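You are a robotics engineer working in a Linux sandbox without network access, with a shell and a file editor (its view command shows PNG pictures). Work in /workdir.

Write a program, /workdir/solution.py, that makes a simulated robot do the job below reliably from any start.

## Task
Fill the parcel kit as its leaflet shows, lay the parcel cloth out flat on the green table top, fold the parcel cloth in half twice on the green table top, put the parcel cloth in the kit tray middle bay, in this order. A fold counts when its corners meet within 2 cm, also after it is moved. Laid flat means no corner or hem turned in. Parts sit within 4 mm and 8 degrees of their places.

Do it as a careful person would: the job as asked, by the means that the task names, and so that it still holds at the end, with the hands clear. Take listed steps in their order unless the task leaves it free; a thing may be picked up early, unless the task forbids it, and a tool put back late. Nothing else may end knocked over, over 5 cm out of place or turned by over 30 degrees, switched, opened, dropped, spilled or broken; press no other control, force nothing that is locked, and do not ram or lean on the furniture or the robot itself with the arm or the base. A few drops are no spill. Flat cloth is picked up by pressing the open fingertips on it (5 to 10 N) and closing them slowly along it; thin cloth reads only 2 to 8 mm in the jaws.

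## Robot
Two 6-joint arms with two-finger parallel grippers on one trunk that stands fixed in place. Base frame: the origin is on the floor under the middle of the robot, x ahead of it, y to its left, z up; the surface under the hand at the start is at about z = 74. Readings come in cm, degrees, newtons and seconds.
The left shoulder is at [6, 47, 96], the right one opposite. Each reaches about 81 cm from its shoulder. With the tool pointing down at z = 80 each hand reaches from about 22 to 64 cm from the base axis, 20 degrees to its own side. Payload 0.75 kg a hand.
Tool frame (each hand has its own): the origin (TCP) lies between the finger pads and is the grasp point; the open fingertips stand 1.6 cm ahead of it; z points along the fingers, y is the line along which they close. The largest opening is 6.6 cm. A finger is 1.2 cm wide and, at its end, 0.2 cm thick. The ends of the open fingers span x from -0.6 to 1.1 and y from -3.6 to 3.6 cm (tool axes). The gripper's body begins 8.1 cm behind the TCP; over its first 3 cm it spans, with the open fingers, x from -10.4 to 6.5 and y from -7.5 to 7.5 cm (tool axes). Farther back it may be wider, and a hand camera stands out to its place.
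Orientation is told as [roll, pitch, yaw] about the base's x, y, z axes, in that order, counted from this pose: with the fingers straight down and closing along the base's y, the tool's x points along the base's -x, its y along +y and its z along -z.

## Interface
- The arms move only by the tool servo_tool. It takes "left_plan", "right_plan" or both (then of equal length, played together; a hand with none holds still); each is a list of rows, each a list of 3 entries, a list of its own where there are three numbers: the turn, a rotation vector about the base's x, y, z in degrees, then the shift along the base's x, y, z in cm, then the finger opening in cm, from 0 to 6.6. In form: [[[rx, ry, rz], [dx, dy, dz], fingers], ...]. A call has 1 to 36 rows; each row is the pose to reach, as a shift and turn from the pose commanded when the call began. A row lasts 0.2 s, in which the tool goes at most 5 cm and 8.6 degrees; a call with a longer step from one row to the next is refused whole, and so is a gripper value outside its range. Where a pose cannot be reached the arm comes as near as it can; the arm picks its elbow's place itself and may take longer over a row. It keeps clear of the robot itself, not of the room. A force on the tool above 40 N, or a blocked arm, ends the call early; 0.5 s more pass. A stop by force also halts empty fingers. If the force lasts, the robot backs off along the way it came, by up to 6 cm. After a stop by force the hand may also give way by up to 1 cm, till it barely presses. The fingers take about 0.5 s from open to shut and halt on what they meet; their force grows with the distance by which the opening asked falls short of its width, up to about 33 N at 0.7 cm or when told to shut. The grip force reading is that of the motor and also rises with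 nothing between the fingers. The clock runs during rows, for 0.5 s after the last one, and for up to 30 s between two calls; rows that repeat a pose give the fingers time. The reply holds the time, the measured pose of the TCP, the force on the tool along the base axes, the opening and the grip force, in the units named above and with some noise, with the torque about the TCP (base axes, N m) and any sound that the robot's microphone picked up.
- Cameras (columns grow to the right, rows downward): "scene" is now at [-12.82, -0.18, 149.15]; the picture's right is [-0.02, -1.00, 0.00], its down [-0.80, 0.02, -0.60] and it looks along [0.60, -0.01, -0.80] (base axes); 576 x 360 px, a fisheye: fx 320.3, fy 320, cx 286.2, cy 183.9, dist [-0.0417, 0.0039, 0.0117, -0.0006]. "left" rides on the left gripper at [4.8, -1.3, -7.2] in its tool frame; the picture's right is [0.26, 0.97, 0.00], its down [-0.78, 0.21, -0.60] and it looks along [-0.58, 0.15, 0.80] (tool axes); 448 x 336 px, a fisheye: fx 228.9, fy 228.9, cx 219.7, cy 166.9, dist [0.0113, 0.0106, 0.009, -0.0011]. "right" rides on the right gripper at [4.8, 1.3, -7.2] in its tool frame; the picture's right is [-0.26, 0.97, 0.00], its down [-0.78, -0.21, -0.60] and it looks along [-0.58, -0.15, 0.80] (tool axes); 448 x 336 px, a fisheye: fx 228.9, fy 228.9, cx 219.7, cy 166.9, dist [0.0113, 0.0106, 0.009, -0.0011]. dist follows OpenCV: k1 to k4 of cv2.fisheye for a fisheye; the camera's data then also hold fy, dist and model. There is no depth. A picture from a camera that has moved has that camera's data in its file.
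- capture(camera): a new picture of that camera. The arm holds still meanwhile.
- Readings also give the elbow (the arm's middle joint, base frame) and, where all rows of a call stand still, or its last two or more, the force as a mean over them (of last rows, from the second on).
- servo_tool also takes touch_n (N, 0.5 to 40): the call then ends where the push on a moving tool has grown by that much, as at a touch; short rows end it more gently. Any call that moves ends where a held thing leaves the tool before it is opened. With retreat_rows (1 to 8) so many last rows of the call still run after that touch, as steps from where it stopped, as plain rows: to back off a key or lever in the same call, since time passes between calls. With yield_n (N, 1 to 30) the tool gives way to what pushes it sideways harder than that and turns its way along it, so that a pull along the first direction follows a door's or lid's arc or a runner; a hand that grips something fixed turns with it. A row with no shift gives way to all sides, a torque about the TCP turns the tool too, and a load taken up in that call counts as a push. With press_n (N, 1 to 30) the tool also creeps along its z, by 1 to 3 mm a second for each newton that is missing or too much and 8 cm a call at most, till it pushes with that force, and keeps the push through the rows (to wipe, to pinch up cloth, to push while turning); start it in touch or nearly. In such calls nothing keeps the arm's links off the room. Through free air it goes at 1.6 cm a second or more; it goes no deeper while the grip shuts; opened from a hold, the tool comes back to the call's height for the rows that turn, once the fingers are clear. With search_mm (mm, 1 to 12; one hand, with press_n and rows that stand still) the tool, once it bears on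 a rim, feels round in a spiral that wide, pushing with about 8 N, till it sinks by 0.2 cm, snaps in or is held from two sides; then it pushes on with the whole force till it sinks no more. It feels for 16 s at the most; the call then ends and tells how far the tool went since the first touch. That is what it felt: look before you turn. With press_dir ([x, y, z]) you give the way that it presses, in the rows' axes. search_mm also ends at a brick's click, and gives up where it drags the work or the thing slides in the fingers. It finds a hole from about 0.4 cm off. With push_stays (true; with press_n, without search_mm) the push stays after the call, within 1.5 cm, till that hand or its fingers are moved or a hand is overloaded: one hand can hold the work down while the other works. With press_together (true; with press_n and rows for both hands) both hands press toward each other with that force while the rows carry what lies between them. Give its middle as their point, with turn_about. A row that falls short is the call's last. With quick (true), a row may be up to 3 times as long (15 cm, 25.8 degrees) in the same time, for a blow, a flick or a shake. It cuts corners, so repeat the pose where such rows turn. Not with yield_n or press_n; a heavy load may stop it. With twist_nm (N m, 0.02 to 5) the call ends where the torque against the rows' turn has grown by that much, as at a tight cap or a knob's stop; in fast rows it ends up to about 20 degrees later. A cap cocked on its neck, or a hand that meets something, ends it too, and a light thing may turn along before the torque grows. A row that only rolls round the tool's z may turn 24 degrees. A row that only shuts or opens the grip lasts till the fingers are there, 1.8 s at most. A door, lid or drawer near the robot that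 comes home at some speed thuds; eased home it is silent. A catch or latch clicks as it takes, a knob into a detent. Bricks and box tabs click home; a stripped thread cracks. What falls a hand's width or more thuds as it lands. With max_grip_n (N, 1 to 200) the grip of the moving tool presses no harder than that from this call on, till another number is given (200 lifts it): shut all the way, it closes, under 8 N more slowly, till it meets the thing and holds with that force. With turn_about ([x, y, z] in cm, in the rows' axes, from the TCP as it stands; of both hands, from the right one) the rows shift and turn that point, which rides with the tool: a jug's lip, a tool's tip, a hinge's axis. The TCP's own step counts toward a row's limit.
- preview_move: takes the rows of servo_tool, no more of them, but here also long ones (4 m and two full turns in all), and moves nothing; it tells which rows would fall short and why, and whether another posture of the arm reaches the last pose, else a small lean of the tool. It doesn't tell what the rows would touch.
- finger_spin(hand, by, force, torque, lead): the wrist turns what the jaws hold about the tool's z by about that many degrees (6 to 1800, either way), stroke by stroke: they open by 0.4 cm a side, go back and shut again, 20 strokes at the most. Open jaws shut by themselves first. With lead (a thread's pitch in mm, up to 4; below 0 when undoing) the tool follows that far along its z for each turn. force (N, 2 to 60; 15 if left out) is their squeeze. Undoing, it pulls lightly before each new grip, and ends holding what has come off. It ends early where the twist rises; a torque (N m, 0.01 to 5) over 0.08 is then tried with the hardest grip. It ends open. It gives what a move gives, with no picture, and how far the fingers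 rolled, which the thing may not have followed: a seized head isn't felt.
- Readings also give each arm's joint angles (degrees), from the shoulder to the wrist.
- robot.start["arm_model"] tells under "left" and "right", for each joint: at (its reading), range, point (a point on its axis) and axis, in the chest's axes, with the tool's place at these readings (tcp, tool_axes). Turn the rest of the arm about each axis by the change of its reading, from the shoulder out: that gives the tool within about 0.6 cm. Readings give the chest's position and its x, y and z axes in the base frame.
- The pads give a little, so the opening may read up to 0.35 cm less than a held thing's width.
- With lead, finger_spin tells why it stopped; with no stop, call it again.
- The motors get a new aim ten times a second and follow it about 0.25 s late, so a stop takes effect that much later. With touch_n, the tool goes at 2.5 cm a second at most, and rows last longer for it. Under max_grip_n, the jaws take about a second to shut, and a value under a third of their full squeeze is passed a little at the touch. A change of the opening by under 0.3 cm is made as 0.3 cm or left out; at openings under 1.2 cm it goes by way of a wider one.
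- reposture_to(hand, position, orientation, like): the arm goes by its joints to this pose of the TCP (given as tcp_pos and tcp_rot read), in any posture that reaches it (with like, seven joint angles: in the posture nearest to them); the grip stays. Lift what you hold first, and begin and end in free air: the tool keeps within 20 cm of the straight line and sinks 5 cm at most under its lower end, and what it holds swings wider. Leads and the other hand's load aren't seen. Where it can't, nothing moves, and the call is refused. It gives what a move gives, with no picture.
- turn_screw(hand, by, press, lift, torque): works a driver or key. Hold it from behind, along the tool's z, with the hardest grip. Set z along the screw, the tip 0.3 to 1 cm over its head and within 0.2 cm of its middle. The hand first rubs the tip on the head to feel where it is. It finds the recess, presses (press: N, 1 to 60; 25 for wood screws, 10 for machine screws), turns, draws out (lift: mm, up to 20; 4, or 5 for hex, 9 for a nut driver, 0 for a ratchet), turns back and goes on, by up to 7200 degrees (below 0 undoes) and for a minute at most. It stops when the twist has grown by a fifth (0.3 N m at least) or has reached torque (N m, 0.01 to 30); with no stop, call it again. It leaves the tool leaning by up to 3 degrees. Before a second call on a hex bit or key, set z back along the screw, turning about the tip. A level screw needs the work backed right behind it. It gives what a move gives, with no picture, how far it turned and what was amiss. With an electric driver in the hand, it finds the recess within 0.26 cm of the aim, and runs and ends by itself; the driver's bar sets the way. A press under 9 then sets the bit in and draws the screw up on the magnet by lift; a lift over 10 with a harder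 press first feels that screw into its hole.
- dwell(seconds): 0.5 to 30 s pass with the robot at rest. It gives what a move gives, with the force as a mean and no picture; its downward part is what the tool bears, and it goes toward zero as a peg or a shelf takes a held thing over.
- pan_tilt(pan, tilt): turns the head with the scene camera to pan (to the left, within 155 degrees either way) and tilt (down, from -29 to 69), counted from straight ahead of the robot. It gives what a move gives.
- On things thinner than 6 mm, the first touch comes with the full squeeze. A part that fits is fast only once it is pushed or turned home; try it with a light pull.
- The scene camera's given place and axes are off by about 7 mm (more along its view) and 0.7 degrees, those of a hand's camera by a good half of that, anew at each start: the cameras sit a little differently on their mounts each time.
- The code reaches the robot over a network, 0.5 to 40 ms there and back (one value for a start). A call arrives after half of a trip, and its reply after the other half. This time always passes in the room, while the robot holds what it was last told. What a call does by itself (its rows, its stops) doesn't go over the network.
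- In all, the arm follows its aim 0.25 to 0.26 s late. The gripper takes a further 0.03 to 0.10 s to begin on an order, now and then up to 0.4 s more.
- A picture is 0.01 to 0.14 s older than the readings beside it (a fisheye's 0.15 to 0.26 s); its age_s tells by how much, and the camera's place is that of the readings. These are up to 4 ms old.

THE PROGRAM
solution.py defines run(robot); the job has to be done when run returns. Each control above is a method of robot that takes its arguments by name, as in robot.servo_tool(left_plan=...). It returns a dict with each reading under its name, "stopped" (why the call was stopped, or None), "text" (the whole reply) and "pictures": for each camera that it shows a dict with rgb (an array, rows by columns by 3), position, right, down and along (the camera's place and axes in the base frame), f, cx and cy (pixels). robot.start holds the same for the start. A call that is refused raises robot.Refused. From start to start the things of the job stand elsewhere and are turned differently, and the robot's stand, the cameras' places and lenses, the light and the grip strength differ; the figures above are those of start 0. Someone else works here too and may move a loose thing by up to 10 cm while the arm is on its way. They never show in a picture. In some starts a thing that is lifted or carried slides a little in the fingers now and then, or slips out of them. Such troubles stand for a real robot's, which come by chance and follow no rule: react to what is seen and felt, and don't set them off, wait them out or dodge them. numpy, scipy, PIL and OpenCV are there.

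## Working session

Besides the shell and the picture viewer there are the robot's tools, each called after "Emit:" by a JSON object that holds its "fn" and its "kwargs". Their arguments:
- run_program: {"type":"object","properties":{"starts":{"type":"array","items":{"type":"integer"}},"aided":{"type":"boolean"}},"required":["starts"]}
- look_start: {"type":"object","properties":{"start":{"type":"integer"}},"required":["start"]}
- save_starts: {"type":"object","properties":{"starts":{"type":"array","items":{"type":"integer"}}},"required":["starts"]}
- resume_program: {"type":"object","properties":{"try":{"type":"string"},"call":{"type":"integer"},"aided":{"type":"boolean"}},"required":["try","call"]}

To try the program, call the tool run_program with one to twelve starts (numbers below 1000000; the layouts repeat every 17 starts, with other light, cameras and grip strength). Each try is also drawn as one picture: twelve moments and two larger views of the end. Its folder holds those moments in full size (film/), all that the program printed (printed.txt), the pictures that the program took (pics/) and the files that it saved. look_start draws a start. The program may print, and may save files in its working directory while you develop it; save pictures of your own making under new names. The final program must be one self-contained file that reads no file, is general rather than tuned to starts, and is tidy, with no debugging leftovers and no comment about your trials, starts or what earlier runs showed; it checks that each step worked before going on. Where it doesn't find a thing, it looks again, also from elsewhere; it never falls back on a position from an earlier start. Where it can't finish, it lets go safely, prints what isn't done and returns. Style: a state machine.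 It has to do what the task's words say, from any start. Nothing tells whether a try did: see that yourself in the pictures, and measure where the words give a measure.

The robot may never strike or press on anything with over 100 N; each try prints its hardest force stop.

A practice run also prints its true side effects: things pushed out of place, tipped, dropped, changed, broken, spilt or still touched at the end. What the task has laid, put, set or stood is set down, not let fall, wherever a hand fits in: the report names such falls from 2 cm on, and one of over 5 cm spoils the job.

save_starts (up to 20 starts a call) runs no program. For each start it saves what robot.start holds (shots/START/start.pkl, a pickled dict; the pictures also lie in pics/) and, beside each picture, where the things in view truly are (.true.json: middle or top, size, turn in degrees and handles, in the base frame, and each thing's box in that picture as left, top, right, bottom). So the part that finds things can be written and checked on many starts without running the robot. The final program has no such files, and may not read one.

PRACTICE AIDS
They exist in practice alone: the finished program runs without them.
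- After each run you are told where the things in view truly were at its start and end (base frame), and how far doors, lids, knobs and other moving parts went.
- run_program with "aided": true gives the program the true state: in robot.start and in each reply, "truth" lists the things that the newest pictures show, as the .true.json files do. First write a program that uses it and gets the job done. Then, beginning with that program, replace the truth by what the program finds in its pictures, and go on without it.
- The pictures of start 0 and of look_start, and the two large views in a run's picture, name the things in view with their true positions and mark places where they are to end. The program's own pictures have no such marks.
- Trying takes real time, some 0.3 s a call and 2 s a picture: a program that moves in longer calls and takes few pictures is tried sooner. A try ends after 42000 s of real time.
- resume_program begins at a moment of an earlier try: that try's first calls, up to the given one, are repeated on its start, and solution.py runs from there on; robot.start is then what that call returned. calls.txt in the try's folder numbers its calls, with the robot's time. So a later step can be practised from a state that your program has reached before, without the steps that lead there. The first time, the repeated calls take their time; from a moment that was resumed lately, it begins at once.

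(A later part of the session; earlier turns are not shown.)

```bash
cd /workdir; sed -n 288,325p src/g_cloth.py; sed -n 1,245p src/h_cloth.py
```

```text
    def lay(self, grabs, plan):
        """Carries the cloth along the plan, undoes the pinches at its end, and draws the hands back."""
        self.carry(plan and plan[:-1] + [{arm: shifted(T, up * Z) for arm, T in plan[-1].items()} for up in (2.4, 0.9)], 1.7)
        dbg.shots(self, 'landing')  # DBG
        if dbg.V.get('plain stow') and len(grabs) == 1: (a, T), = plan[-1].items(); self.rig.must({a: a.line(a.tcp, shifted(T, 0.9 * Z - grabs[a].draw * .4), .5)}, free=False, openings={a: 2.6}, cloth='held'); return self.rig.glide({a: [shifted(a.tcp, 9 * Z)]})  # DBG
        self.undo(grabs, plan[-1])
        self.rig.glide({arm: [shifted(arm.tcp, 7 * Z)] for arm in grabs})

    def flip(self, brushes, poses, pads):
        """Lets go of the pleats, which these points of the fingertips hold, and brushes them over."""
        landings = {arm: shifted(T, (brushes[arm].shut - apply(T, pads[arm])) * (1, 1, 0)) for arm, T in poses.items()}
        self.carry([{arm: shifted(T, 1.5 * Z) for arm, T in landings.items()}, landings], 1.2)
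        log('landed', [pos(a.tcp) - pos(T) for a, T in landings.items()]); dbg.shots(self, 'landing')  # DBG
        self.rig.fingers({arm: brush.opening for arm, brush in brushes.items()}, step=0.8)
        dbg.shots(self, 'opened')  # DBG
        self.rig.glide({arm: [shifted(T, -brushes[arm].draw)] for arm, T in poses.items()}, 0.7, free=False, cloth="held")
        self.lift(poses, 7.0)
        dbg.shots(self, 'skimmed')  # DBG

    def wipe(self, wipes):
        """Makes one wipe or two: at once if the first suits the left hand and the second the right, else in turn."""
        groups = [dict(zip(self.rig.arms, wipes))]
        if len(wipes) < 2 or self.plan(groups[0])[0] > 4:
            groups = [{min(self.rig.arms, key=lambda arm: self.ease(arm, wipe) + norm(pos(arm.tcp) - wipe.point) / 30): wipe}
                      for wipe in wipes]
        for group in groups:
            plan = self.plan(group)[1]
            log('wipe', [a.name for a in group], plan and list(plan[0].values()))  # DBG
            if plan:
                self.hover(plan[0], dict.fromkeys(group, 0))
                self.undo(group, plan[0])
                self.lift(group, 7.0)
                dbg.shots(self, 'wiped')  # DBG

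    def release(self, arms):
        self.rig.fingers({arm: 4.0 for arm in arms}, step=1.5)
        self.rig.glide({arm: [shifted(arm.tcp, 2 * Z), shifted(arm.tcp, 9 * Z)] for arm in arms}, 1.8)

# ---------------------------------------------------------------- laying out, folding and stowing the cloth

class Cloth:
    """Spreads the cloth by its corners, folds it twice, and lays it in the tray.

    It is folded from far to near, then from right to left, so its four corners end at the near left.
    """

    SIZES = ((SHORT, LONG), (LONG, SHORT / 2), (LONG / 2, SHORT / 2))
    BACKS, SIDES = (X, -Y), (Y, -X)
    DUTIES = ("the cloth is not laid flat", "its first fold is not made", "its second fold is not made",
              "it is not in the middle bay")

    def __init__(self, rig, finder):
        self.rig, self.finder = rig, finder
        self.hands = Hands(rig, finder.cloth)
        self.outline = self.expected = None
        self.lengthwise = self.tail = self.opposite = None
        self.rounds = self.folds = self.misses = self.stage = 0

    @property
    def board(self):
        """Where the leaflet begins, behind the place for the cloth."""
        return apply(self.finder.leaflet.T, [[0, -LEAFLET.WIDTH / 2, 0], [0, 8, 0]])[:, 0].min()

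    @property
    def wall(self):
        """Where the tray begins, to the right of the place for the cloth."""
        return apply(self.finder.tray.T, TRAY.pieces()[0])[:, 1].max()

    # ------------------------------------------------------------ looking

    def picture(self, arm=None):
        view = self.rig.picture(arm)
        for thing in (self.finder.leaflet, self.finder.tray):
            for piece in thing.shape.pieces():
                view.hide(apply(thing.T, piece), 2)
        dbg.view(self, view)  # DBG
        return view

    def seen(self, *views):
        return Outline(views, self.finder.front)

    def look(self):
        """Looks at the cloth from both sides, and again wherever its border was hidden."""
        rig, finder = self.rig, self.finder
        points, self.expected = self.expected, None
        for arm in rig.arms:
            arm.grip = OPEN
        if points is None:
            rig.park(*rig.arms)
            finder.overview()
            points = self.seen(self.picture()).rim[::10]
        middle, views = points.mean(0), []
        wanted = {arm: points[np.sign(arm.shoulder[1]) * (points - middle)[:, 1] > -3] for arm in rig.arms}
        for distance in (36, 30, 38):
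            goals = {arm: rig.viewpoint(arm, on_table((own.min(0) + own.max(0)) / 2), distance,
                                        pitches=(-15, -30, -45, 0), points=on_table(own)) for arm, own in wanted.items()}
            goals = {arm: T for arm, T in goals.items() if T is not None}
            crowded = len(goals) == 2 and apart(*(arm.balls(T, OPEN) for arm, T in goals.items())) < 4
            for group in [{arm: T} for arm, T in goals.items()] if crowded else [goals]:
                rig.go_all(({rig.other(arm): rig.other(arm).park for arm in group} if crowded else {}) | group)
                views += [self.picture(arm) for arm in group]
            scene = self.picture()
            self.outline = self.seen(scene, *views)
            hidden = self.outline.rim[~self.outline.sure]
            if len(hidden) < 12:
                break
            hidden = hidden[norm(hidden - hidden[len(hidden) // 2]) < 15]
            wanted = {min(rig.arms, key=lambda arm: norm(arm.shoulder[:2] - hidden.mean(0))): hidden}
        finder.cloth.shape, finder.cloth.T = Heap(self.outline.chart, self.outline.mask), np.eye(4)
        dbg.outline(self, [scene] + views)  # DBG

    def approach(self, grabs, poses):
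        """Brings the hands over their pinches, makes sure that the cloth still lies as it did, and gives what they see."""
        self.hands.hover({arm: shifted(T, -grabs[arm].draw) for arm, T in poses.items()},
                         {arm: grab.opening for arm, grab in grabs.items()})
        now = self.seen(*map(self.picture, grabs))
        inner = cv2.erode(np.uint8(self.outline.mask), np.ones((7, 7))) > 0
        gone = (inner & (now.seen > 0) & (now.values < 0.2)).sum() * Outline.STEP ** 2
        log('gone', gone)  # DBG
        if gone > 15:
            raise Retry("the cloth has been moved")
        return now

    def left_behind(self, arm, ear):
        """Whether a layer still lies at an ear that this hand has lifted."""
        view = self.picture(arm)
        points = ear.start + mesh(np.linspace(-0.5, 2, 8), np.linspace(-0.5, 2, 8)) @ (ear.along, ear.across)
        share = (sample(view.covered(), view.pixel(points)) * view.sees(points)).mean()
        log('behind', share, view.sees(points).mean()); dbg.shots(self, 'peek'); share = dbg.behind(ear.tip, self.folds, share)  # DBG
        return share > 0.3

    def inspect(self):
        """Tells the step that the cloth is ready for."""
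        self.look()
        margins = ((1.2, 2.4), (2.2, 3.5), (2.8, 3.5))[self.folds]
        fault = self.outline.fault(self.SIZES[self.folds], *margins, self.folds == 0)
        if fault and self.folds and dbg.V.get('go on'): log('FAULT', fault); fault = None  # DBG
        if fault:
            print(f"the cloth is not {'folded well' if self.folds else 'flat'} yet: {fault}")
            self.folds = self.misses = 0
        self.stage = 0 if fault else self.folds + 1
        return "spread" if fault else "fold" if self.folds < 2 else "stow"

    # ------------------------------------------------------------ spreading

    def pairs(self):
        """Pairs of corners, the most promising first."""
        found = []
        for a, b in itertools.combinations(self.outline.corners()[:7], 2):
            line = b.point - a.point
            value = (0.12 + a.score) * (0.12 + b.score)
            if max(abs(wrap(a.inward - heading(line))), abs(wrap(b.inward - heading(-line)))) < 25:
                value *= 0.35
            elif self.outline.hem(a.point, b.point) > 0.85 and norm(line) > 22:
                value *= 5 if norm(line) > 36 else 2.5
            if self.lengthwise is not None and abs(wrap(heading(line) - self.lengthwise, 180)) < 20:
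                value *= 3
            if self.opposite is not None:
                held = sum(norm(self.opposite - c.point).min() < 8 for c in (a, b))
                value *= 0.05 if held != 1 else 4 if norm(line) > 35 else 1
            if self.tail is not None:
                value *= 1.25 ** sum((c.point - self.outline.middle) @ self.tail > 4 for c in (a, b))
            if 17 < norm(line) < LONG + 2.5:
                found.append((value, a, b))
        return sorted(found, key=lambda entry: -entry[0])

    @staticmethod
    def corner_grab(corner):
        return Grab(corner.point + 2.3 * turn(2, corner.inward)[:, 0], corner.inward + 90, dbg.V.get('corner opening', 4.2),
                    slack=30 if corner.score > 0.2 else 45)

    def lift_plan(self, corners):
        """The grabs that bring two corners up side by side, and to which side the cloth will trail from them."""
        left, right = self.rig.arms
        grabs = {arm: self.corner_grab(corner) for arm, corner in corners.items()}
        line, middle = grabs[left].point - grabs[right].point, (grabs[left].point + grabs[right].point) / 2
        body = sum(c.score * turn(2, c.inward)[:, 0] for c in corners.values()) + 0.02 * (self.outline.middle - middle)
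        sense, swivel = np.sign(np.cross(body, line)[2]), wrap(90 - heading(line))
        shares = np.array([0, 0.33, 0.66, 1])
        centres = middle + shares[:, None] * (on_table((36, 6)) - middle) + (7 + 25 * shares[:, None]) * Z
        for arm, side in ((left, 1), (right, -1)):
            spin = np.clip(wrap(90 - 90 * sense - 45 * side * sense - corners[arm].inward - swivel), -50, 50)
            grabs[arm].stops = [*(centres + side * 0.46 * turn(2, shares * swivel) @ line),
                                on_table((35 - 12 * sense, 9 + 18 * side), 1)]
            grabs[arm].spins = np.r_[shares, 1] * (swivel + spin)
        return grabs, sense

    def choose(self):
        """The best pair of corners that the hands can take: grabs, plan and side; None if there is none."""
        left, right = self.rig.arms
        pairs, ease, options = self.pairs(), {}, []
        for value, a, b in pairs:
            for corners in ({left: a, right: b}, {left: b, right: a}):
                for key in corners.items():
                    if key not in ease:
                        ease[key] = self.hands.ease(key[0], self.corner_grab(key[1]))
                if unit(corners[left].point - corners[right].point)[1] > -0.45 and value > 0.18 * pairs[0][0]:
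                    options.append((sum(ease[key] for key in corners.items()) / 4 - np.log(value), corners))
        for cost, corners in sorted(options, key=lambda entry: entry[0])[:4]:
            if np.isfinite(cost):
                grabs, sense = self.lift_plan(corners)
                effort, plan = self.hands.plan(grabs)
                log('pair', cost, effort, sense, [(a.name, c.point[:2], c.inward, c.score) for a, c in corners.items()])  # DBG
                if plan:
                    return grabs, plan, sense
        return None

    def hang(self, tips):
        """How far the cloth hangs down from the hand on whose side it is shorter."""
        view, lengths = self.picture(), []
        for tip, other in (tips, tips[::-1]):
            drops = np.arange(45, 15, -0.5)
            points = tip + np.arange(0, 5)[:, None, None] * unit(other - tip) - drops[:, None] * Z
            covered = (sample(view.covered(), view.pixel(points)) * view.sees(points)).mean(0) > 0.3
            lengths.append(drops[covered.argmax()] if covered.any() else SHORT - 2.3)
        log('hang', lengths)  # DBG
        return np.clip(min(lengths), 22, LONG - 1)

    def spread(self):
        """Lifts two corners, stretches the cloth between them and lays it down trailing."""
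        hands = self.hands
        self.rounds += 1
        choice = self.choose()
        if not choice or self.rounds % 6 == 0:
            return "fetch"
        grabs, plan, sense = choice
        self.approach(grabs, plan[0])
        hands.take(grabs, plan[0], dict.fromkeys(grabs, 0.12))
        self.finder.cloth.T = None
        hands.carry(plan[1:-1], 2.5)
        self.lay_out(hands.stretch(plan[-2]), sense)
        return "inspect"

    def lay_out(self, span, sense):
        """Lays down the cloth that hangs between the hands, trailing from them along x with this sense."""
        rig, hands, front = self.rig, self.hands, self.finder.front
        sides = dict(zip(rig.arms, (Y, -Y)))
        long_side = 32.5 < span < 40
        length = SHORT - 3 if span < 40 else 23.0
        if span <= 32.5:
            hands.carry(hands.onward({arm: [on_table((35, 4), 44) + span / 2 * side] for arm, side in sides.items()}), 2.5)
            length = self.hang([apply(arm.tcp, PAD) for arm in rig.arms])
        depth = min(length + 3, SHORT)
        near = np.clip(self.board - SHORT - 4.4, front + 1.3, max(22, front + 1.3)) + (SHORT - depth) / 2
        drag = 3.0 if sense > 0 else np.clip(near - 18.8, 1, 3)
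        for back, aside in itertools.product((0, 1.5, 3.5), (0, -2.5, 3)):
            middle = on_table((near + depth / 2, max(9.3 if span > 32.5 else 6, self.wall + 8 + span / 2) + aside))
            end = middle - sense * (depth / 2 - 3 - back) * X
            way = trailing(end, sense * X, length, drag, length + 3 - depth)
            draws = {arm: 1.5 * (sense * X - side) for arm, side in sides.items()}
            landings = {arm: Grab(end + span / 2 * side - draws[arm], upright_yaw(arm.tcp) + 90, 4.6, draws[arm], 30)
                        for arm, side in sides.items()}
            plan = hands.onward({arm: way + span / 2 * side for arm, side in sides.items()}, landings)
            if plan:
                break
        log('lay', span, sense, near, length, back, aside, plan and list(plan[-1].values()))  # DBG
        hands.lay(landings, plan)
        self.tail, self.opposite = sense * X, end + np.outer((0.5, -0.5), span * Y) if span >= 40 else None
        self.lengthwise = 90 if long_side else 0 if length > 35 and span > 22 else None
        self.expect(middle, X * depth, Y * max(span + 6, 34))

    def expect(self, middle, one, other):
        """Notes a rectangle as the place where the cloth should now be."""
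        shares = mesh(*[np.linspace(-0.54, 0.54, 7)] * 2)
        points = (middle + shares[np.abs(shares).max(1) > 0.5] @ (one, other))[:, :2]
        self.expected = np.maximum(points, (self.finder.front + 0.8, -np.inf))

    def fetch(self):
        """Brings the cloth within reach of both hands, or shakes it up, by taking it with one."""
        rig, hands, options = self.rig, self.hands, []
        middle, shake = self.outline.middle, self.rounds % 6 == 0
        for corner, arm in itertools.product(self.outline.corners()[:7], rig.arms):
            grab = self.corner_grab(corner)
            lead = unit(on_table((36, 3)) - middle)
            end = on_table((36, 3), 1) + 9 * lead
            grab.stops = [grab.point + 6 * Z, *([on_table((33, 3 - 8 * arm.sign), 44)] * shake), end + 6 * Z, end]
            grab.spins = np.zeros(len(grab.stops))
            options.append((hands.ease(arm, grab) / 3 - 3 * unit(corner.point - middle) @ lead - corner.score, arm, grab))
        for _, arm, grab in sorted(options, key=lambda entry: entry[0])[:6]:
            plan = hands.plan({arm: grab})[1]
            if plan:
                log('fetch', arm.name, grab.point, grab.stops[-1])  # DBG
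                self.approach({arm: grab}, plan[0])
```

```bash
cd /workdir; cat src/f_kit.py
```

```text
# ---------------------------------------------------------------- filling the kit

class Slot:
    """A place for a shape in a host, whose top is the rim of that place."""

    def __init__(self, shape, host, place):
        self.shape, self.host, self.place, self.thing = shape, host, place, None
        self.spins = np.arange(0, 360, 180 if isinstance(shape, Block) else 90 if shape.sides == 4 else 15)

    @property
    def T(self):
        return self.host.T @ pose(self.place)


def wide(shape):
    return min(OPEN, shape.width + 2.2)


def holds(arm, shape):
    return -shape.give < arm.width - shape.width < 0.35


def grasps(shape, T):
    """Tool poses that hold a shape lying or standing at T, their costs, and a label for how it sits in the hand."""
    if isinstance(shape, Block):
        along, yaw, pitch = mesh(np.arange(-8, 9, 2), (0, 180), (-40, -25, -12, 0, 12, 25, 35)).T
        poses = pose(along[:, None] * X, tool(yaw, pitch))
        poses[:, 2, 3] = (-1.1 if T[2, 3] > shape.top + 0.2 else -1.7) - lowest_tip(poses)
        return T @ poses, np.abs(along) / 3 + np.abs(pitch - 5) / 40, np.arange(len(poses))
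    if T[2, 2] > 0.9:
        yaws = heading(T[:, 0]) + np.arange(0, 360, 90 if shape.sides == 4 else 15)
        yaw, pitch = mesh(yaws, (-75, -60, -52, -45, -37, -30, -15, 0, 15, 30, 45)).T
        poses = pose(apply(T, shape.grip * Z), tool(yaw, pitch)) @ pose((-0.2, 0, -0.3))
        return poses, (pitch / 30) ** 2 + 0.3 * (pitch < 0) + 2.5 * (pitch > 20), pitch
    height, yaw, pitch, roll = mesh((shape.grip - 0.7, shape.length / 2 + 0.5), heading(T[:, 2]) + np.array([0, 180]),
                                    (-60, -45, -35, -20, 0, 20, 35), (0, -12, 12, -24, 24)).T
    poses = pose(apply(T, height[:, None] * Z), tool(yaw, 0, roll) @ turn(1, pitch)) @ pose((-0.2, 0, -0.7))
    surface = T[2, 3] - shape.profile[0, 1]
    sunk = np.maximum(0, surface + 0.25 - lowest_tip(poses, 0.8 * wide(shape)))
    poses[:, :3, 3] += sunk[:, None] * (Z + np.tan(np.radians(roll))[:, None] * -turn(2, yaw)[..., 1])
    costs = np.abs(pitch) / 90 + (shape.grip - height) / 8 + (roll / 12) ** 2
    return poses, costs, 1000 * height + yaw + pitch / 1000


def gripped(shape, held):
    """The pose in the hand once the fingers have squared it up."""
    axis = held[:3, 0 if isinstance(shape, Block) else 2]
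    R = swing(axis, unit(axis * (1, 0, 1))) @ held[:3, :3]
    if isinstance(shape, Block):
        R = swing(R[:, 1], np.sign(R[1, 1]) * Y) @ R
    elif shape.sides == 4:
        R = R @ turn(2, wrap(heading(R[1]), 90))
    return pose(pos(held) * (1, 0, 1), R)


def carried(shape, before, after):
    """The level move that takes a shape from one pose to the other, or None if it is a large one."""
    if abs(before[2, 2] - after[2, 2]) > 0.3 or abs(before[2, 3] - after[2, 3]) > 0.6:
        return None
    if isinstance(shape, Block):
        centre, spin = np.zeros(3), wrap(heading(after[:, 0]) - heading(before[:, 0]), 180)
    elif before[2, 2] < 0.9:
        centre = shape.length / 2 * Z
        spin = wrap(heading(after[:, 2]) - heading(before[:, 2]), 180 if shape.reversible else 360)
    else:
        centre, spin = np.zeros(3), wrap(heading(after[:, 0]) - heading(before[:, 0]), 90) * (shape.sides == 4)
    a, b = apply(before, centre), apply(after, centre)
    return pose(b, turn(2, spin)) @ pose(-a) if norm(b - a) < 1.5 and abs(spin) < 20 else None


class Kit:
    """Takes the blocks and parts and seats them, in the leaflet's order."""

    def __init__(self, rig, finder):
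        self.rig, self.finder = rig, finder
        self.shunned = []
        self.slots = [Slot(shape, finder.tray, (0, side * TRAY.SIDE_BAY, TRAY.FLOOR + 4))
                      for shape, side in ((BLACK, 1), (PINK, -1))]
        for shape, block, holes in ((REEL, finder.black, (0, 3)), (BOTTLE, finder.black, (1, 2)),
                                    (CANDLE, finder.pink, (0, 4)), (WAX, finder.pink, (1, 3)), (SEAL, finder.pink, (2,))):
            self.slots += [Slot(shape, block, (block.shape.holes[k][0], 0, -4)) for k in holes]

    @property
    def slot(self):
        return next((slot for slot in self.slots if not slot.thing), None)

    # ------------------------------------------------------------ planning

    def picks(self, arm, thing):
        """The best (cost, tool pose, pose in the hand) for each way to hold the thing, cheapest first."""
        shape, best = thing.shape, {}
        variants = [thing.T]
        if not thing.standing and shape.reversible:
            variants.append(thing.T @ pose(shape.length * Z, turn(0, 180)))
        for k, T in enumerate(variants):
            poses, costs, labels = grasps(shape, T)
            costs = costs + self.rig.effort(arm, poses, backed(poses, 7), wide(shape), [thing])
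            for n in np.argsort(costs)[:np.isfinite(costs).sum()]:
                if (k, labels[n]) not in best:
                    best[k, labels[n]] = costs[n], poses[n], gripped(shape, inv(poses[n]) @ T)
        return sorted(best.values(), key=lambda entry: entry[0])

    def seat_pose(self, held, spins):
        poses = self.slot.T @ pose(R=turn(2, spins)) @ inv(held)
        poses[..., 2, 3] += np.maximum(0.05, self.slot.host.T[2, 3] + 0.25 - lowest_tip(poses))
        return poses

    def seating(self, helds):
        """For each pose in the right hand, the cost and the spin of the best way to seat it."""
        slot = self.slot
        poses = self.seat_pose(np.array(helds)[:, None], slot.spins).reshape(-1, 4, 4)
        costs = self.rig.effort(self.rig.right, poses, shifted(poses, 7 * Z), min(OPEN, slot.shape.width + 1.0),
                            [slot.host, self.finder.tray])
        costs = (costs + 20 * (poses[:, 2, 2] > -0.75)).reshape(len(helds), -1)
        return costs.min(1), slot.spins[costs.argmin(1)]

    def free_spots(self, thing):
        """Spots on the table for a thing, their costs and the room around them, best first."""
        finder = self.finder
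        spots = mesh(np.arange(24, 58, 1.5), np.arange(-45, 45, 1.5))
        others = [t for t in self.rig.things if t.T is not None and t is not thing]
        room = np.min([t.distance(on_table(spots, 1.0)) - 1.5 * (t is finder.cloth) for t in others]
                      + [norm(spots - spot) - 2 for spot in self.shunned]
                      + [TRAY.beside(finder.tray.T, spots), spots[:, 0] - finder.front + 3], 0)
        reach = norm(spots - self.rig.right.shoulder[:2])
        costs = (np.maximum(0, reach - 55) / 4 + 3 * (reach > 68) + np.maximum(0, 7 - room) ** 2 / 8
                 + np.maximum(0, 29 - spots[:, 0]) / 6 + norm(spots - thing.middle[:2]) / 100)
        if thing.shape is not self.slot.shape:
            costs += 5 * (norm(spots - thing.middle[:2]) < 10)
        order = np.argsort(np.where(room > 2.8, costs, np.inf))[:(room > 2.8).sum()]
        return spots[order], costs[order], room[order]

    def staging(self, arm, thing, held, free):
        """The cost and the thing's pose for the best free spot from which the right hand can take it."""
        shape, (spots, costs, room) = thing.shape, free
        postures = [(0, 2.8, pose(4 * Z))] if isinstance(shape, Block) else [
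            (0, 2.8, np.eye(4)), (8, 6.5, shifted(shape.lying((0, 0), 0), -TABLE * Z))]
        for extra, need, posture in postures:
            grasp = posture @ inv(held)
            if grasp[2, 2] > -0.2 or lowest_tip(grasp) < -0.4:
                continue
            roomy = np.flatnonzero(room > need)
            for batch in (roomy[:12], roomy[12:80:2], roomy[80::4]):
                index, spins = mesh(batch, np.arange(0, 360, 15)).T
                places = pose(on_table(spots[index]), turn(2, spins))
                able = np.flatnonzero(arm.ik(places @ grasp)[1] > 4)
                if isinstance(shape, Block):
                    able = able[self.finder.vacant(apply(places[able] @ posture, shape.skin)[..., :2], thing)]
                able = able[::1 + len(able) // 150]
                poses = places[able] @ grasp
                total = costs[index[able]] + self.rig.effort(arm, poses, backed(poses, 7), wide(shape), [thing])
                if np.isfinite(total).any():
                    return extra + total.min(), places[able[total.argmin()]] @ posture
        return np.inf, None

    def handover(self, block, left_ways):
        """The best (cost, left way, block's pose in the air, pose in the right hand) for passing a block on."""
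        left, right = self.rig.arms
        poses, costs, _ = grasps(block.shape, np.eye(4))
        costs = costs + self.seating(inv(poses))[0]
        x, y, z, yaw = mesh((33, 29, 38), (0, -5, 5), (93, 97), np.arange(0, 360, 22.5)).T
        stages = pose(np.c_[x, y, z], turn(2, yaw))
        takers = [(costs[k], poses[k], right.hand(poses[k]), right.ik(stages @ poses[k])[1] > 1)
                  for k in np.argsort(costs)[:np.isfinite(costs).sum()]]
        givers = [(way, left.hand(inv(way[2])), left.ik(stages @ inv(way[2]))[1] > 1) for way in left_ways]
        pairs = sorted(itertools.product(givers, takers), key=lambda pair: pair[0][0][0] + pair[1][0])
        for (way, left_hand, left_able), (cost, taking, right_hand, right_able) in pairs:
            giving, near = inv(way[2]), stages[left_able & right_able]
            if not len(near) or norm(pos(giving) - pos(taking)) < 5 or apart(left_hand, right_hand) < 2.5:
                continue
            efforts = sum(self.rig.effort(arm, near @ T, backed(near @ T, 8), OPEN, [block])
                          for arm, T in ((left, giving), (right, taking)))
            for k in np.argsort(efforts)[:4]:
                if np.isfinite(efforts[k]) and apart(left.balls(near[k] @ giving, OPEN),
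                                                     right.balls(near[k] @ taking, OPEN)) > 2.2:
                    return way[0] + cost + efforts[k], way, near[k], inv(taking)
        return np.inf, None, None, None

    def plan(self, thing):
        """The cheapest (cost, arm, tool pose, next state) with which to take a thing."""
        left, right = self.rig.arms
        wanted = thing.shape is self.slot.shape
        detour = 4 * thing.standing + 6 * thing.handled
        ways = {right: self.picks(right, thing)}
        plans = [(np.inf, None, None, None)]
        if wanted and thing.standing and ways[right]:
            extras = self.seating([held for _, _, held in ways[right]])[0]
            plans += [(cost + extra, right, T, "seat") for (cost, T, _), extra in zip(ways[right], extras)]
        best = min(plans, key=lambda p: p[0])
        if best[0] < max(detour, 1):
            return best
        ways[left] = self.picks(left, thing)
        if wanted and isinstance(thing.shape, Block):
            cost, way, _, _ = self.handover(thing, ways[left])
            if cost + 2 < best[0]:
                best = (cost + 2, left, way[1], "pass on")
            detour += 20
        free = self.free_spots(thing)
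        for cost, T, held, arm in sorted((way + (arm,) for arm in ways for way in ways[arm]), key=lambda w: w[0])[:40]:
            if cost + detour + 0.5 < best[0]:
                total = cost + detour + self.staging(arm, thing, held, free)[0]
                best = min(best, (total, arm, T, "set down"), key=lambda p: p[0])
        return best

    def options(self):
        """The things for the next slot, then the same after a closer look, then those that stand in their way."""
        rig, finder = self.rig, self.finder
        loose = [t for t in finder.loose([finder.black, finder.pink] + finder.parts) if t.T is not None]
        wanted = sorted((t for t in loose if t.shape is self.slot.shape),
                        key=lambda t: norm(t.middle - rig.right.shoulder) + 30 * (not t.standing))
        if not wanted:
            raise Retry(f"no {self.slot.shape.name} is in sight")
        yield from wanted
        for thing in wanted:
            arm = min(rig.arms, key=lambda arm: norm(arm.shoulder - thing.middle))
            goal = rig.viewpoint(arm, thing.middle, 24, pitches=(-15, 0, -30, 15, -45))
            if goal is not None:
                rig.park(rig.other(arm))
                arm.grip = OPEN
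                rig.go(arm, goal)
                self.spot(arm, thing)
                yield thing
        yield from sorted((t for t in loose if t not in wanted), key=lambda t: t.distance(wanted[0].middle))[:3]

    def choose(self):
        """The thing to take next, and its plan."""
        for thing in self.options():
            plan = self.plan(thing)
            log('plan', thing.shape.name, thing.T, plan[0], plan[1] and plan[1].name, plan[2:])  # DBG
            if plan[1]:
                return thing, plan
        raise Retry(f"no hand can get at the {self.slot.shape.name}")

    # ------------------------------------------------------------ taking

    def spot(self, arm, thing):
        """Measures with this hand's camera where a thing on the table is now."""
        finder, view = self.finder, self.rig.picture(arm)
        before = thing.T  # DBG
        if not (finder.track(thing, [view]) if isinstance(thing.shape, Part) else finder.find_block(thing, view)):
            snap('lost', view, [(thing.shape, before)])  # DBG
            finder.lose(thing)
            raise Retry(f"the {thing.shape.name} is not where it was")
        log('spot', thing.shape.name, thing.T, pos(thing.T) - pos(before), dbg.truth(thing)); snap('spot', view, [(thing.shape, thing.T)])  # DBG
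        finder.refresh(view)

    def take(self):
        """Picks up the next thing; tells what is to be done with it."""
        rig = self.rig
        thing, (_, arm, grasp, errand) = self.choose()
        shape = thing.shape
        rig.park(rig.other(arm))
        arm.grip = wide(shape)
        rig.go(arm, backed(grasp, 7))
        for _ in range(3):
            before = thing.T
            self.spot(arm, thing)
            change = carried(shape, before, thing.T)
            if change is None:
                return "take"
            grasp = change @ grasp
            if norm(apply(change, thing.middle) - thing.middle) < 0.6:
                break
        if not np.isfinite(self.rig.effort(arm, grasp[None], backed(grasp, 4)[None], wide(shape), [thing])[0]):
            return "take"
        rig.slide(arm, backed(grasp, 4), grasp, step=2.0)
        self.grip(arm, thing)
        rig.slide(arm, shifted(arm.tcp, 5 * Z), step=2.0)
        self.inspect(arm)
        return errand

    def grip(self, arm, thing):
        self.rig.fingers({arm: 0}, thing.shape.squeeze)
        log('grip', thing.shape.name, arm.width, thing.shape.width, arm.force)  # DBG
        if not holds(arm, thing.shape):
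            width = arm.width
            self.let_go(arm, wide(thing.shape))
            if isinstance(thing.shape, Part):
                self.finder.lose(thing)
            raise Retry(f"the fingers shut to {width} cm, not on the {thing.shape.name}")
        T = thing.T
< truncated lines 282-283 >
...ape.length * Z, turn(0, 180))
        arm.load = thing
        arm.held = arm.taken = gripped(thing.shape, inv(arm.tcp) @ T)

    def let_go(self, arm, opening, away=7):
        self.rig.fingers({arm: opening})
        arm.load = None
        self.rig.slide(arm, backed(arm.tcp, away), step=2.0)

    @staticmethod
    def block_in_hand(arm, view):
        """The best fit of the held block, and whether it shows that the block has slid."""
        shape, tcp = arm.load.shape.squashed(arm.width), arm.tcp
        starts = [tcp @ pose((x, 0, z), turn(1, tilt)) @ arm.taken
                  for x, z, tilt in ((0, 0, 0), (0, 0.6, 0), (0, 0, 6), (0, 0, -6), (0.7, 0, 0), (-0.7, 0, 0))]
        firm = Fit([view], shape, starts[0], (1, 1, 1, 0.2, 0.1, 0.1), (5, 3, 2), tcp, 1.0)
        loose = max((Fit([view], shape, start, (2, 4, 1.5, 0.5, 0.15, 0.4), (8, 5, 3, 2), tcp) for start in starts),
                    key=lambda fit: fit.count)
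        log('inspect', shape.name, [(f.count, round(f.quality, 2), (pos(f.T) - pos(starts[0])) @ tcp[:3, :3], rotvec(f.T[:3, :3] @ starts[0][:3, :3].T) @ tcp[:3, :3]) for f in (firm, loose)])  # DBG
        return (loose, True) if loose.quality > max(0.35, firm.quality + 0.13) else (firm, False)

    @staticmethod
    def part_in_hand(arm, view):
        """The best fit of the held part, and whether it shows that the part has slid."""
        shape, tcp = arm.load.shape, arm.tcp
        T, middle, spin = tcp @ arm.taken, shape.length / 2 * Z, 3 if shape.sides == 4 else 0.01
        frame = pose(pos(tcp), np.array([np.cross(tcp[:3, 1], T[:3, 2]), tcp[:3, 1], T[:3, 2]]).T)
        x, z, tilt = mesh(np.linspace(-1.2, 1.2, 9), np.linspace(-3, 2, 15), np.linspace(-36, 36, 19)).T
        poses = tcp @ pose(np.c_[x, 0 * x, z], turn(1, tilt)) @ arm.taken
        scores = shape.rate([view], poses) - 0.02 * (np.abs(x) + np.abs(z) + np.abs(tilt) / 15)
        starts = [T]
        for _ in range(4):
            k = scores.argmax()
            starts.append(poses[k])
            scores[(np.abs(z - z[k]) < 0.8) & (np.abs(tilt - tilt[k]) < 9)] = -np.inf

        def value(fit):
            change = norm(apply(fit.T, middle) - apply(T, middle)) + norm(rotvec(fit.T[:3, :3] @ T[:3, :3].T)) / 10
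            return fit.quality + 0.3 * shape.rate([view], fit.T[None])[0] - 0.03 * change

        firm = Fit([view], shape, T, (0.7, 1.0, spin, 0.12, 0.1, 0.03), (7, 4, 2), frame)
        loose = max((Fit([view], shape, start, (0.7, 4, spin, 0.25, 0.1, 0.5), (8, 5, 3, 2), frame) for start in starts),
                    key=value)
        log('inspect', shape.name, [(f.count, round(f.quality, 2), value(f), (pos(f.T) - pos(T)) @ tcp[:3, :3], rotvec(f.T[:3, :3] @ T[:3, :3].T) @ tcp[:3, :3]) for f in (firm, loose)])  # DBG
        return (loose, True) if loose.quality > 0.33 and value(loose) > value(firm) + 0.25 else (firm, False)

    def inspect(self, arm):
        """Measures how the load sits in the fingers; gives the view, with the load hidden."""
        thing, tcp = arm.load, arm.tcp
        if not holds(arm, thing.shape):
            raise Retry(f"the {thing.shape.name} has left the fingers")
        view = self.rig.picture(arm)
        T = tcp @ arm.taken  # DBG
        fit, slid = (self.block_in_hand if isinstance(thing.shape, Block) else self.part_in_hand)(arm, view)
        if slid:
            arm.taken = inv(tcp) @ fit.T
        arm.held = inv(tcp) @ fit.T if fit.quality > 0.25 else arm.taken
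        arm.verified, thing.T = fit.quality > 0.33, tcp @ arm.held
        log('   held', slid, dbg.truth(thing))  # DBG
        snap('inspect', view, [(thing.shape, T), (thing.shape, thing.T)]); keep('inspect%04d' % dbg.STATE['n'], (view.rgb, view.lens, view.frame, view.hidden, view.reference, tcp, T, thing.shape.name, arm.width))  # DBG
        view.hide(apply(thing.T, thing.shape.skin), 5)
        return view

    # ------------------------------------------------------------ passing on

    def pass_block(self):
        rig, (left, right) = self.rig, self.rig.arms
        block = left.load
        _, _, stage, held = self.handover(block, [(0, None, left.held)])
        if stage is None:
            raise Retry("the hands cannot meet on the block")
        rig.go(left, stage @ inv(left.held))
        self.inspect(left)
        right.grip = OPEN
        rig.go(right, backed(block.T @ inv(held), 7))
        view = rig.picture(right)
        fit = Fit([view], block.shape.squashed(left.width), block.T, (1, 1, 1, 0.3, 0.3, 0.2), (8, 5, 3, 2), trust=1.0)
        log('pass', fit.count, fit.quality, block.T, fit.T); snap('pass', view, [(block.shape.squashed(left.width), fit.T)])  # DBG
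        if not holds(left, block.shape):
            raise Retry(f"the {block.shape.name} has left the fingers")
        block.T = fit.T if fit.quality > 0.35 else block.T
        grasp = block.T @ inv(held)
        rig.slide(right, backed(grasp, 3), grasp, step=1.5)
        self.grip(right, block)
        self.let_go(left, OPEN, 8)
        rig.park(left)

    def set_down(self, arm):
        rig, thing = self.rig, arm.load
        _, target = self.staging(arm, thing, arm.held, self.free_spots(thing))
        if target is None:
            raise Retry(f"no free spot for the {thing.shape.name}")
        rig.go(arm, shifted(target @ inv(arm.held), 3 * Z))
        view = self.inspect(arm)
        ground = on_table(around(Thing(thing.shape, target).middle, 2.4, 0.4))
        cloth = sample(view.share("cloth", "white", "tinted"), view.pixel(ground))[view.sees(ground)] > 0.5
        log('ground', cloth.sum(), len(cloth))  # DBG
        if cloth.sum() > 0.3 * len(cloth) + 5:
            self.shunned.append(ground.mean(0)[:2])
            raise Retry(f"the spot for the {thing.shape.name} is not bare")
        goal = target @ inv(arm.held)
        goal = shifted(goal, max(0, TABLE + 0.1 - lowest_tip(goal)) * Z)
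        rig.slide(arm, shifted(goal, 1.0 * Z), step=2.0)
        rig.slide(arm, goal, step=0.6, free=False)
        log('set down', target, pos(arm.tcp) - pos(goal), arm.force, goal)  # DBG
        thing.T = target
        thing.handled += thing.standing
        self.let_go(arm, wide(thing.shape))

    def abandon(self, arm):
        """Gets rid of the load: on a free spot, or else straight down on whatever is below."""
        try:
            self.set_down(arm)
        except Retry:
            if arm.load:
                drop = apply(arm.tcp @ arm.held, arm.load.shape.skin)[:, 2].min() - TABLE
                self.rig.follow({arm: self.rig.way(arm, [shifted(arm.tcp, -drop * Z)], 1.0)}, free=False, touch_n=6)
                self.let_go(arm, wide(arm.load.shape))

    # ------------------------------------------------------------ seating

    def sight_host(self, arm):
        """Measures the load, and the place of what it goes into; tells whether that was found at rest."""
        host = self.slot.host
        view = self.inspect(arm)
        view.floor = host.T[2, 3] - 0.5
        for other in self.rig.things:
            if other.placed and isinstance(other.shape, Part):
                view.hide(apply(other.T, other.shape.skin * (1.15, 1.15, 1)), 2)
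        fit = Fit([view], host.shape, host.T, (0.3, 0.3, 0.7, 0.2, 0.2, 0.08), (6, 4, 2))
        log('host', fit.count, fit.quality, pos(fit.T) - pos(host.T), rotvec(fit.T[:3, :3] @ host.T[:3, :3].T), dbg.truth(host)); snap('host', view, [(host.shape, fit.T)])  # DBG
        if fit.quality < 0.3:
            fit = self.finder.find_slab(host, view, 3, (0.3, 0.3, 1.5, 0.5, 0.5, 0.08), least=0.3)
        if not fit:
            raise Retry(f"the {host.shape.name} is not where it was")
        moved = norm(pos(fit.T)[:2] - pos(host.T)[:2])
        self.finder.lay(host, fit.T)
        return moved < 0.7

    def over(self, arm, spin, height):
        """The tool pose with the load's lowest point so high above the rim."""
        T = self.seat_pose(arm.held, spin)
        return shifted(T, (self.slot.host.T[2, 3] + height - apply(T @ arm.held, self.slot.shape.skin)[:, 2].min()) * Z)

    def vantage(self, arm, view, T):
        """A tool pose near T at which the load and the fingers, as this view has them, hide little of the tray's rim."""
        tray, view = self.finder.tray, copy.copy(view)
        points, along, _ = TRAY.edges(tray.T, view.eye)
        crosswise = np.abs(along @ tray.T[:3, 1]) > 0.7
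        shifts = mesh((0, -4, 4), (0, -4, 4, -7, 7), (0, 3, 6))
        poses = shifted(T, shifts)
        costs = norm(shifts) / 25 + self.rig.effort(arm, poses, poses, arm.width, [])
        gaps = np.min([self.rig.clearance(arm, shifted(poses, -share * shifts * (1, 1, 0)), loaded=True)
                       for share in (0, 0.33, 0.66)], 0)
        costs += 10 * np.maximum(0, 1.5 - gaps)
        for k, own in enumerate(poses):
            view.frame = own @ arm.mount
            seen = view.sees(points) & (norm(points - pos(self.slot.T)) < 22)
            costs[k] += 8 / (1 + seen[crosswise].sum()) + 15 / (1 + seen[~crosswise].sum())
        log('vantage', shifts[costs.argmin()], costs.min(), costs[0])  # DBG
        return poses[costs.argmin()]

    def sink_in(self, arm, spin):
        """Lowers a part straight into its hole; tells whether it went in. A stop on the rim tells where its foot is."""
        self.rig.slide(arm, self.over(arm, spin, 0.45), step=1.5)
        self.rig.settle(arm, self.over(arm, spin, 0.45), pos(arm.held))
        if all(self.lower(arm, self.over(arm, spin, -depth)) for depth in (0.7, 1.5, 2.4)):
            return self.lower(arm, self.seat_pose(arm.held, spin), 0.8)
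        depth = (self.over(arm, spin, 0) - arm.tcp)[2, 3]
        if not -0.3 < depth < 0.55:
            arm.taken = arm.held = arm.held @ pose((depth - 0.15) * Z)
        return False

    def tip_in(self, arm, spin):
        """Lowers one end of a block into its bay and against the end wall, then the other; tells whether it is in."""
        rig, home = self.rig, self.slot.T @ pose(R=turn(2, spin))

        def tipped(end, past, height, tilt):
            edge = pose((end * arm.load.shape.half[0], 0, -4))
            return home @ edge @ pose((end * past, 0, height - TRAY.FLOOR), turn(1, end * tilt)) @ inv(arm.held @ edge)

        end = max((1, -1), key=lambda e: arm.ik(tipped(e, -0.7, -1.2, 6))[1])
        level = self.over(arm, spin, 0)
        level[2, 3] = arm.tcp[2, 3]
        rig.slide(arm, level, tipped(end, -0.7, 2.0, 6), tipped(end, -0.7, 0.6, 6), step=1.5)
        rig.settle(arm, tipped(end, -0.7, 0.6, 6), pos(arm.held), 0.12)
        if not self.lower(arm, tipped(end, -0.7, -1.2, 6)):
            return False
        rig.slide(arm, tipped(end, 0.45, -1.2, 6), tipped(end, 0.45, -1.2, 0), step=0.45, free=False)
        if not self.lower(arm, shifted(self.seat_pose(arm.held, spin), 0.15 * end * home[:3, 0])):
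            return False
        self.inspect(arm)
        return abs(arm.load.T[2, 0]) < 0.05 and arm.load.T[2, 3] < home[2, 3] + 1.2

    def seat(self):
        rig, arm, slot = self.rig, self.rig.right, self.slot
        thing, block = arm.load, isinstance(slot.shape, Block)
        view = self.inspect(arm) if block else None
        (cost,), (spin,) = self.seating([arm.held])
        if not np.isfinite(cost):
            raise Retry(f"the {slot.shape.name} sits badly in the hand")
        for attempt in range(4):
            above = self.over(arm, spin, 3.0)
            if block:
                above = self.vantage(arm, view, above)
            if attempt:
                rig.slide(arm, shifted(arm.tcp, (above - arm.tcp)[2, 3] * Z), above, step=1.5)
            else:
                rig.go(arm, above)
            steady = self.sight_host(arm)
            if attempt and not block and not arm.verified:
                raise Retry(f"the {slot.shape.name} is not seen well in the fingers")
            if steady and (self.tip_in if block else self.sink_in)(arm, spin):
                break
        else:
            raise Retry(f"the {slot.shape.name} does not go in")
        thing.T = slot.T @ pose(R=turn(2, spin))
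        rig.fingers({arm: slot.shape.width + 1.0})
        arm.load = None
        if block:
            self.press(arm, thing)
        rig.slide(arm, shifted(arm.tcp, 6 * Z), step=2.0)
        if not self.shows(thing, rig.picture(arm)):
            if not block:
                self.finder.lose(thing)
            raise Retry(f"the {slot.shape.name} is not seen in its place")
        thing.placed, slot.thing = True, thing
        log('seated', slot.shape.name, dbg.truth(thing))  # DBG

    def lower(self, arm, goal, within=0.35):
        """Lowers the tool; tells whether it got there."""
        stopped = self.rig.follow({arm: self.rig.way(arm, [goal], 0.8)}, free=False)
        log('lower', pos(arm.tcp) - pos(goal), arm.force, arm.width)  # DBG
        return not stopped and arm.tcp[2, 3] - goal[2, 3] < within

    def press(self, arm, block):
        """Pushes a block down with a fingertip on each side of its top."""
        touching = shifted(arm.tcp, (block.T[2, 3] - lowest_tip(arm.tcp)) * Z)
        self.rig.slide(arm, shifted(touching, 3 * Z), step=2.0)
        self.rig.fingers({arm: 4.0})
        self.lower(arm, shifted(touching, -0.3 * Z))

    def shows(self, thing, view):
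        """Whether this view shows the thing in the next slot."""
        shape = thing.shape
        view.floor = self.slot.host.T[2, 3]
        if isinstance(shape, Block):
            found = self.finder.find_block(thing, view, 3)
            log('shows', found, thing.T, self.slot.T); snap('shows', view, [(shape, thing.T)])  # DBG
            return found and thing.T[2, 2] > 0.9995 and norm((pos(thing.T) - pos(self.slot.T)) * (1, 1, 3)) < 1.5
        value = shape.score(view, pos(thing.T)[None], thing.T[None, :3, 2])[0][0]
        log('shows', shape.name, value, Fit([view], shape, thing.T, (1, 1, 3, 0.15, 0.15, 0.1), (5, 3, 2)).quality); snap('shows', view, [(shape, thing.T)])  # DBG
        return value > 0.2

    def check_slot(self):
        """Looks whether a thing that was lost at the next slot sits in it after all."""
        rig, slot, finder = self.rig, self.slot, self.finder
        thing = next((t for t in finder.loose(rig.things) if t.shape is slot.shape
                      and (t.T is None or isinstance(t.shape, Block))), None)
        last = None if thing is None else finder.trace if thing.T is None else pos(thing.T)
        if last is not None and norm((last - pos(slot.T))[:2]) < 3:
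            for pitch in (0, 25):
                goal = rig.viewpoint(rig.right, pos(slot.T) + 4 * Z, 22, pitches=(pitch, pitch - 10))
                if goal is not None and not slot.thing:
                    rig.go(rig.right, goal)
                    thing.T = slot.T
                    if self.shows(thing, rig.picture(rig.right)):
                        thing.placed, slot.thing = True, thing
                    elif isinstance(thing.shape, Part):
                        thing.T = None
```

```bash
cd /workdir; for s in 54 61; do echo == $s; cat runs/016_start$s/printed.txt | cut -c1-200 | head -30; done
```

```text
== 54
seat: the black foam block does not go in
set down: no free spot for the black foam block
set down: no free spot for the black foam block
set down: no free spot for the black foam block
set down: no free spot for the black foam block
set down: no free spot for the black foam block
set down: no free spot for the black foam block
set down: no free spot for the black foam block
Not done: the black foam block is not in its place; the pink foam block is not in its place; the thread reel is not in its place; the thread reel is not in its place; the gum bottle is not in its plac
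kit skipped
the cloth is not flat yet: it measures 28.7 by 22.2 cm
the cloth is not flat yet: it measures 29.5 by 38.5 cm
the cloth is not flat yet: it measures 33.5 by 38.6 cm
the cloth is not flat yet: it measures 33.5 by 38.5 cm
the cloth is not flat yet: it measures 33.5 by 38.9 cm
the cloth is not flat yet: it measures 28.9 by 38.8 cm
the cloth is not flat yet: it measures 26.8 by 10.7 cm
fetch: no hand reaches the cloth
Not done: the cloth is not laid flat; its first fold is not made; its second fold is not made; it is not in the middle bay
== 61
seat: the black foam block does not go in
set down: no free spot for the black foam block
set down: no free spot for the black foam block
set down: no free spot for the black foam block
set down: no free spot for the black foam block
set down: no free spot for the black foam block
set down: no free spot for the black foam block
set down: no free spot for the black foam block
Not done: the black foam block is not in its place; the pink foam block is not in its place; the thread reel is not in its place; the thread reel is not in its place; the gum bottle is not in its plac
kit skipped
the cloth is not flat yet: it measures 24.2 by 31.0 cm
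the cloth is not flat yet: it measures 23.4 by 35.9 cm
the cloth is not flat yet: it measures 23.3 by 37.2 cm
the cloth is not flat yet: it measures 23.1 by 36.8 cm
the cloth is not flat yet: it measures 22.5 by 40.0 cm
the cloth is not flat yet: it measures 23.9 by 35.7 cm
Not done: the cloth is not laid flat; its first fold is not made; its second fold is not made; it is not in the middle bay
```

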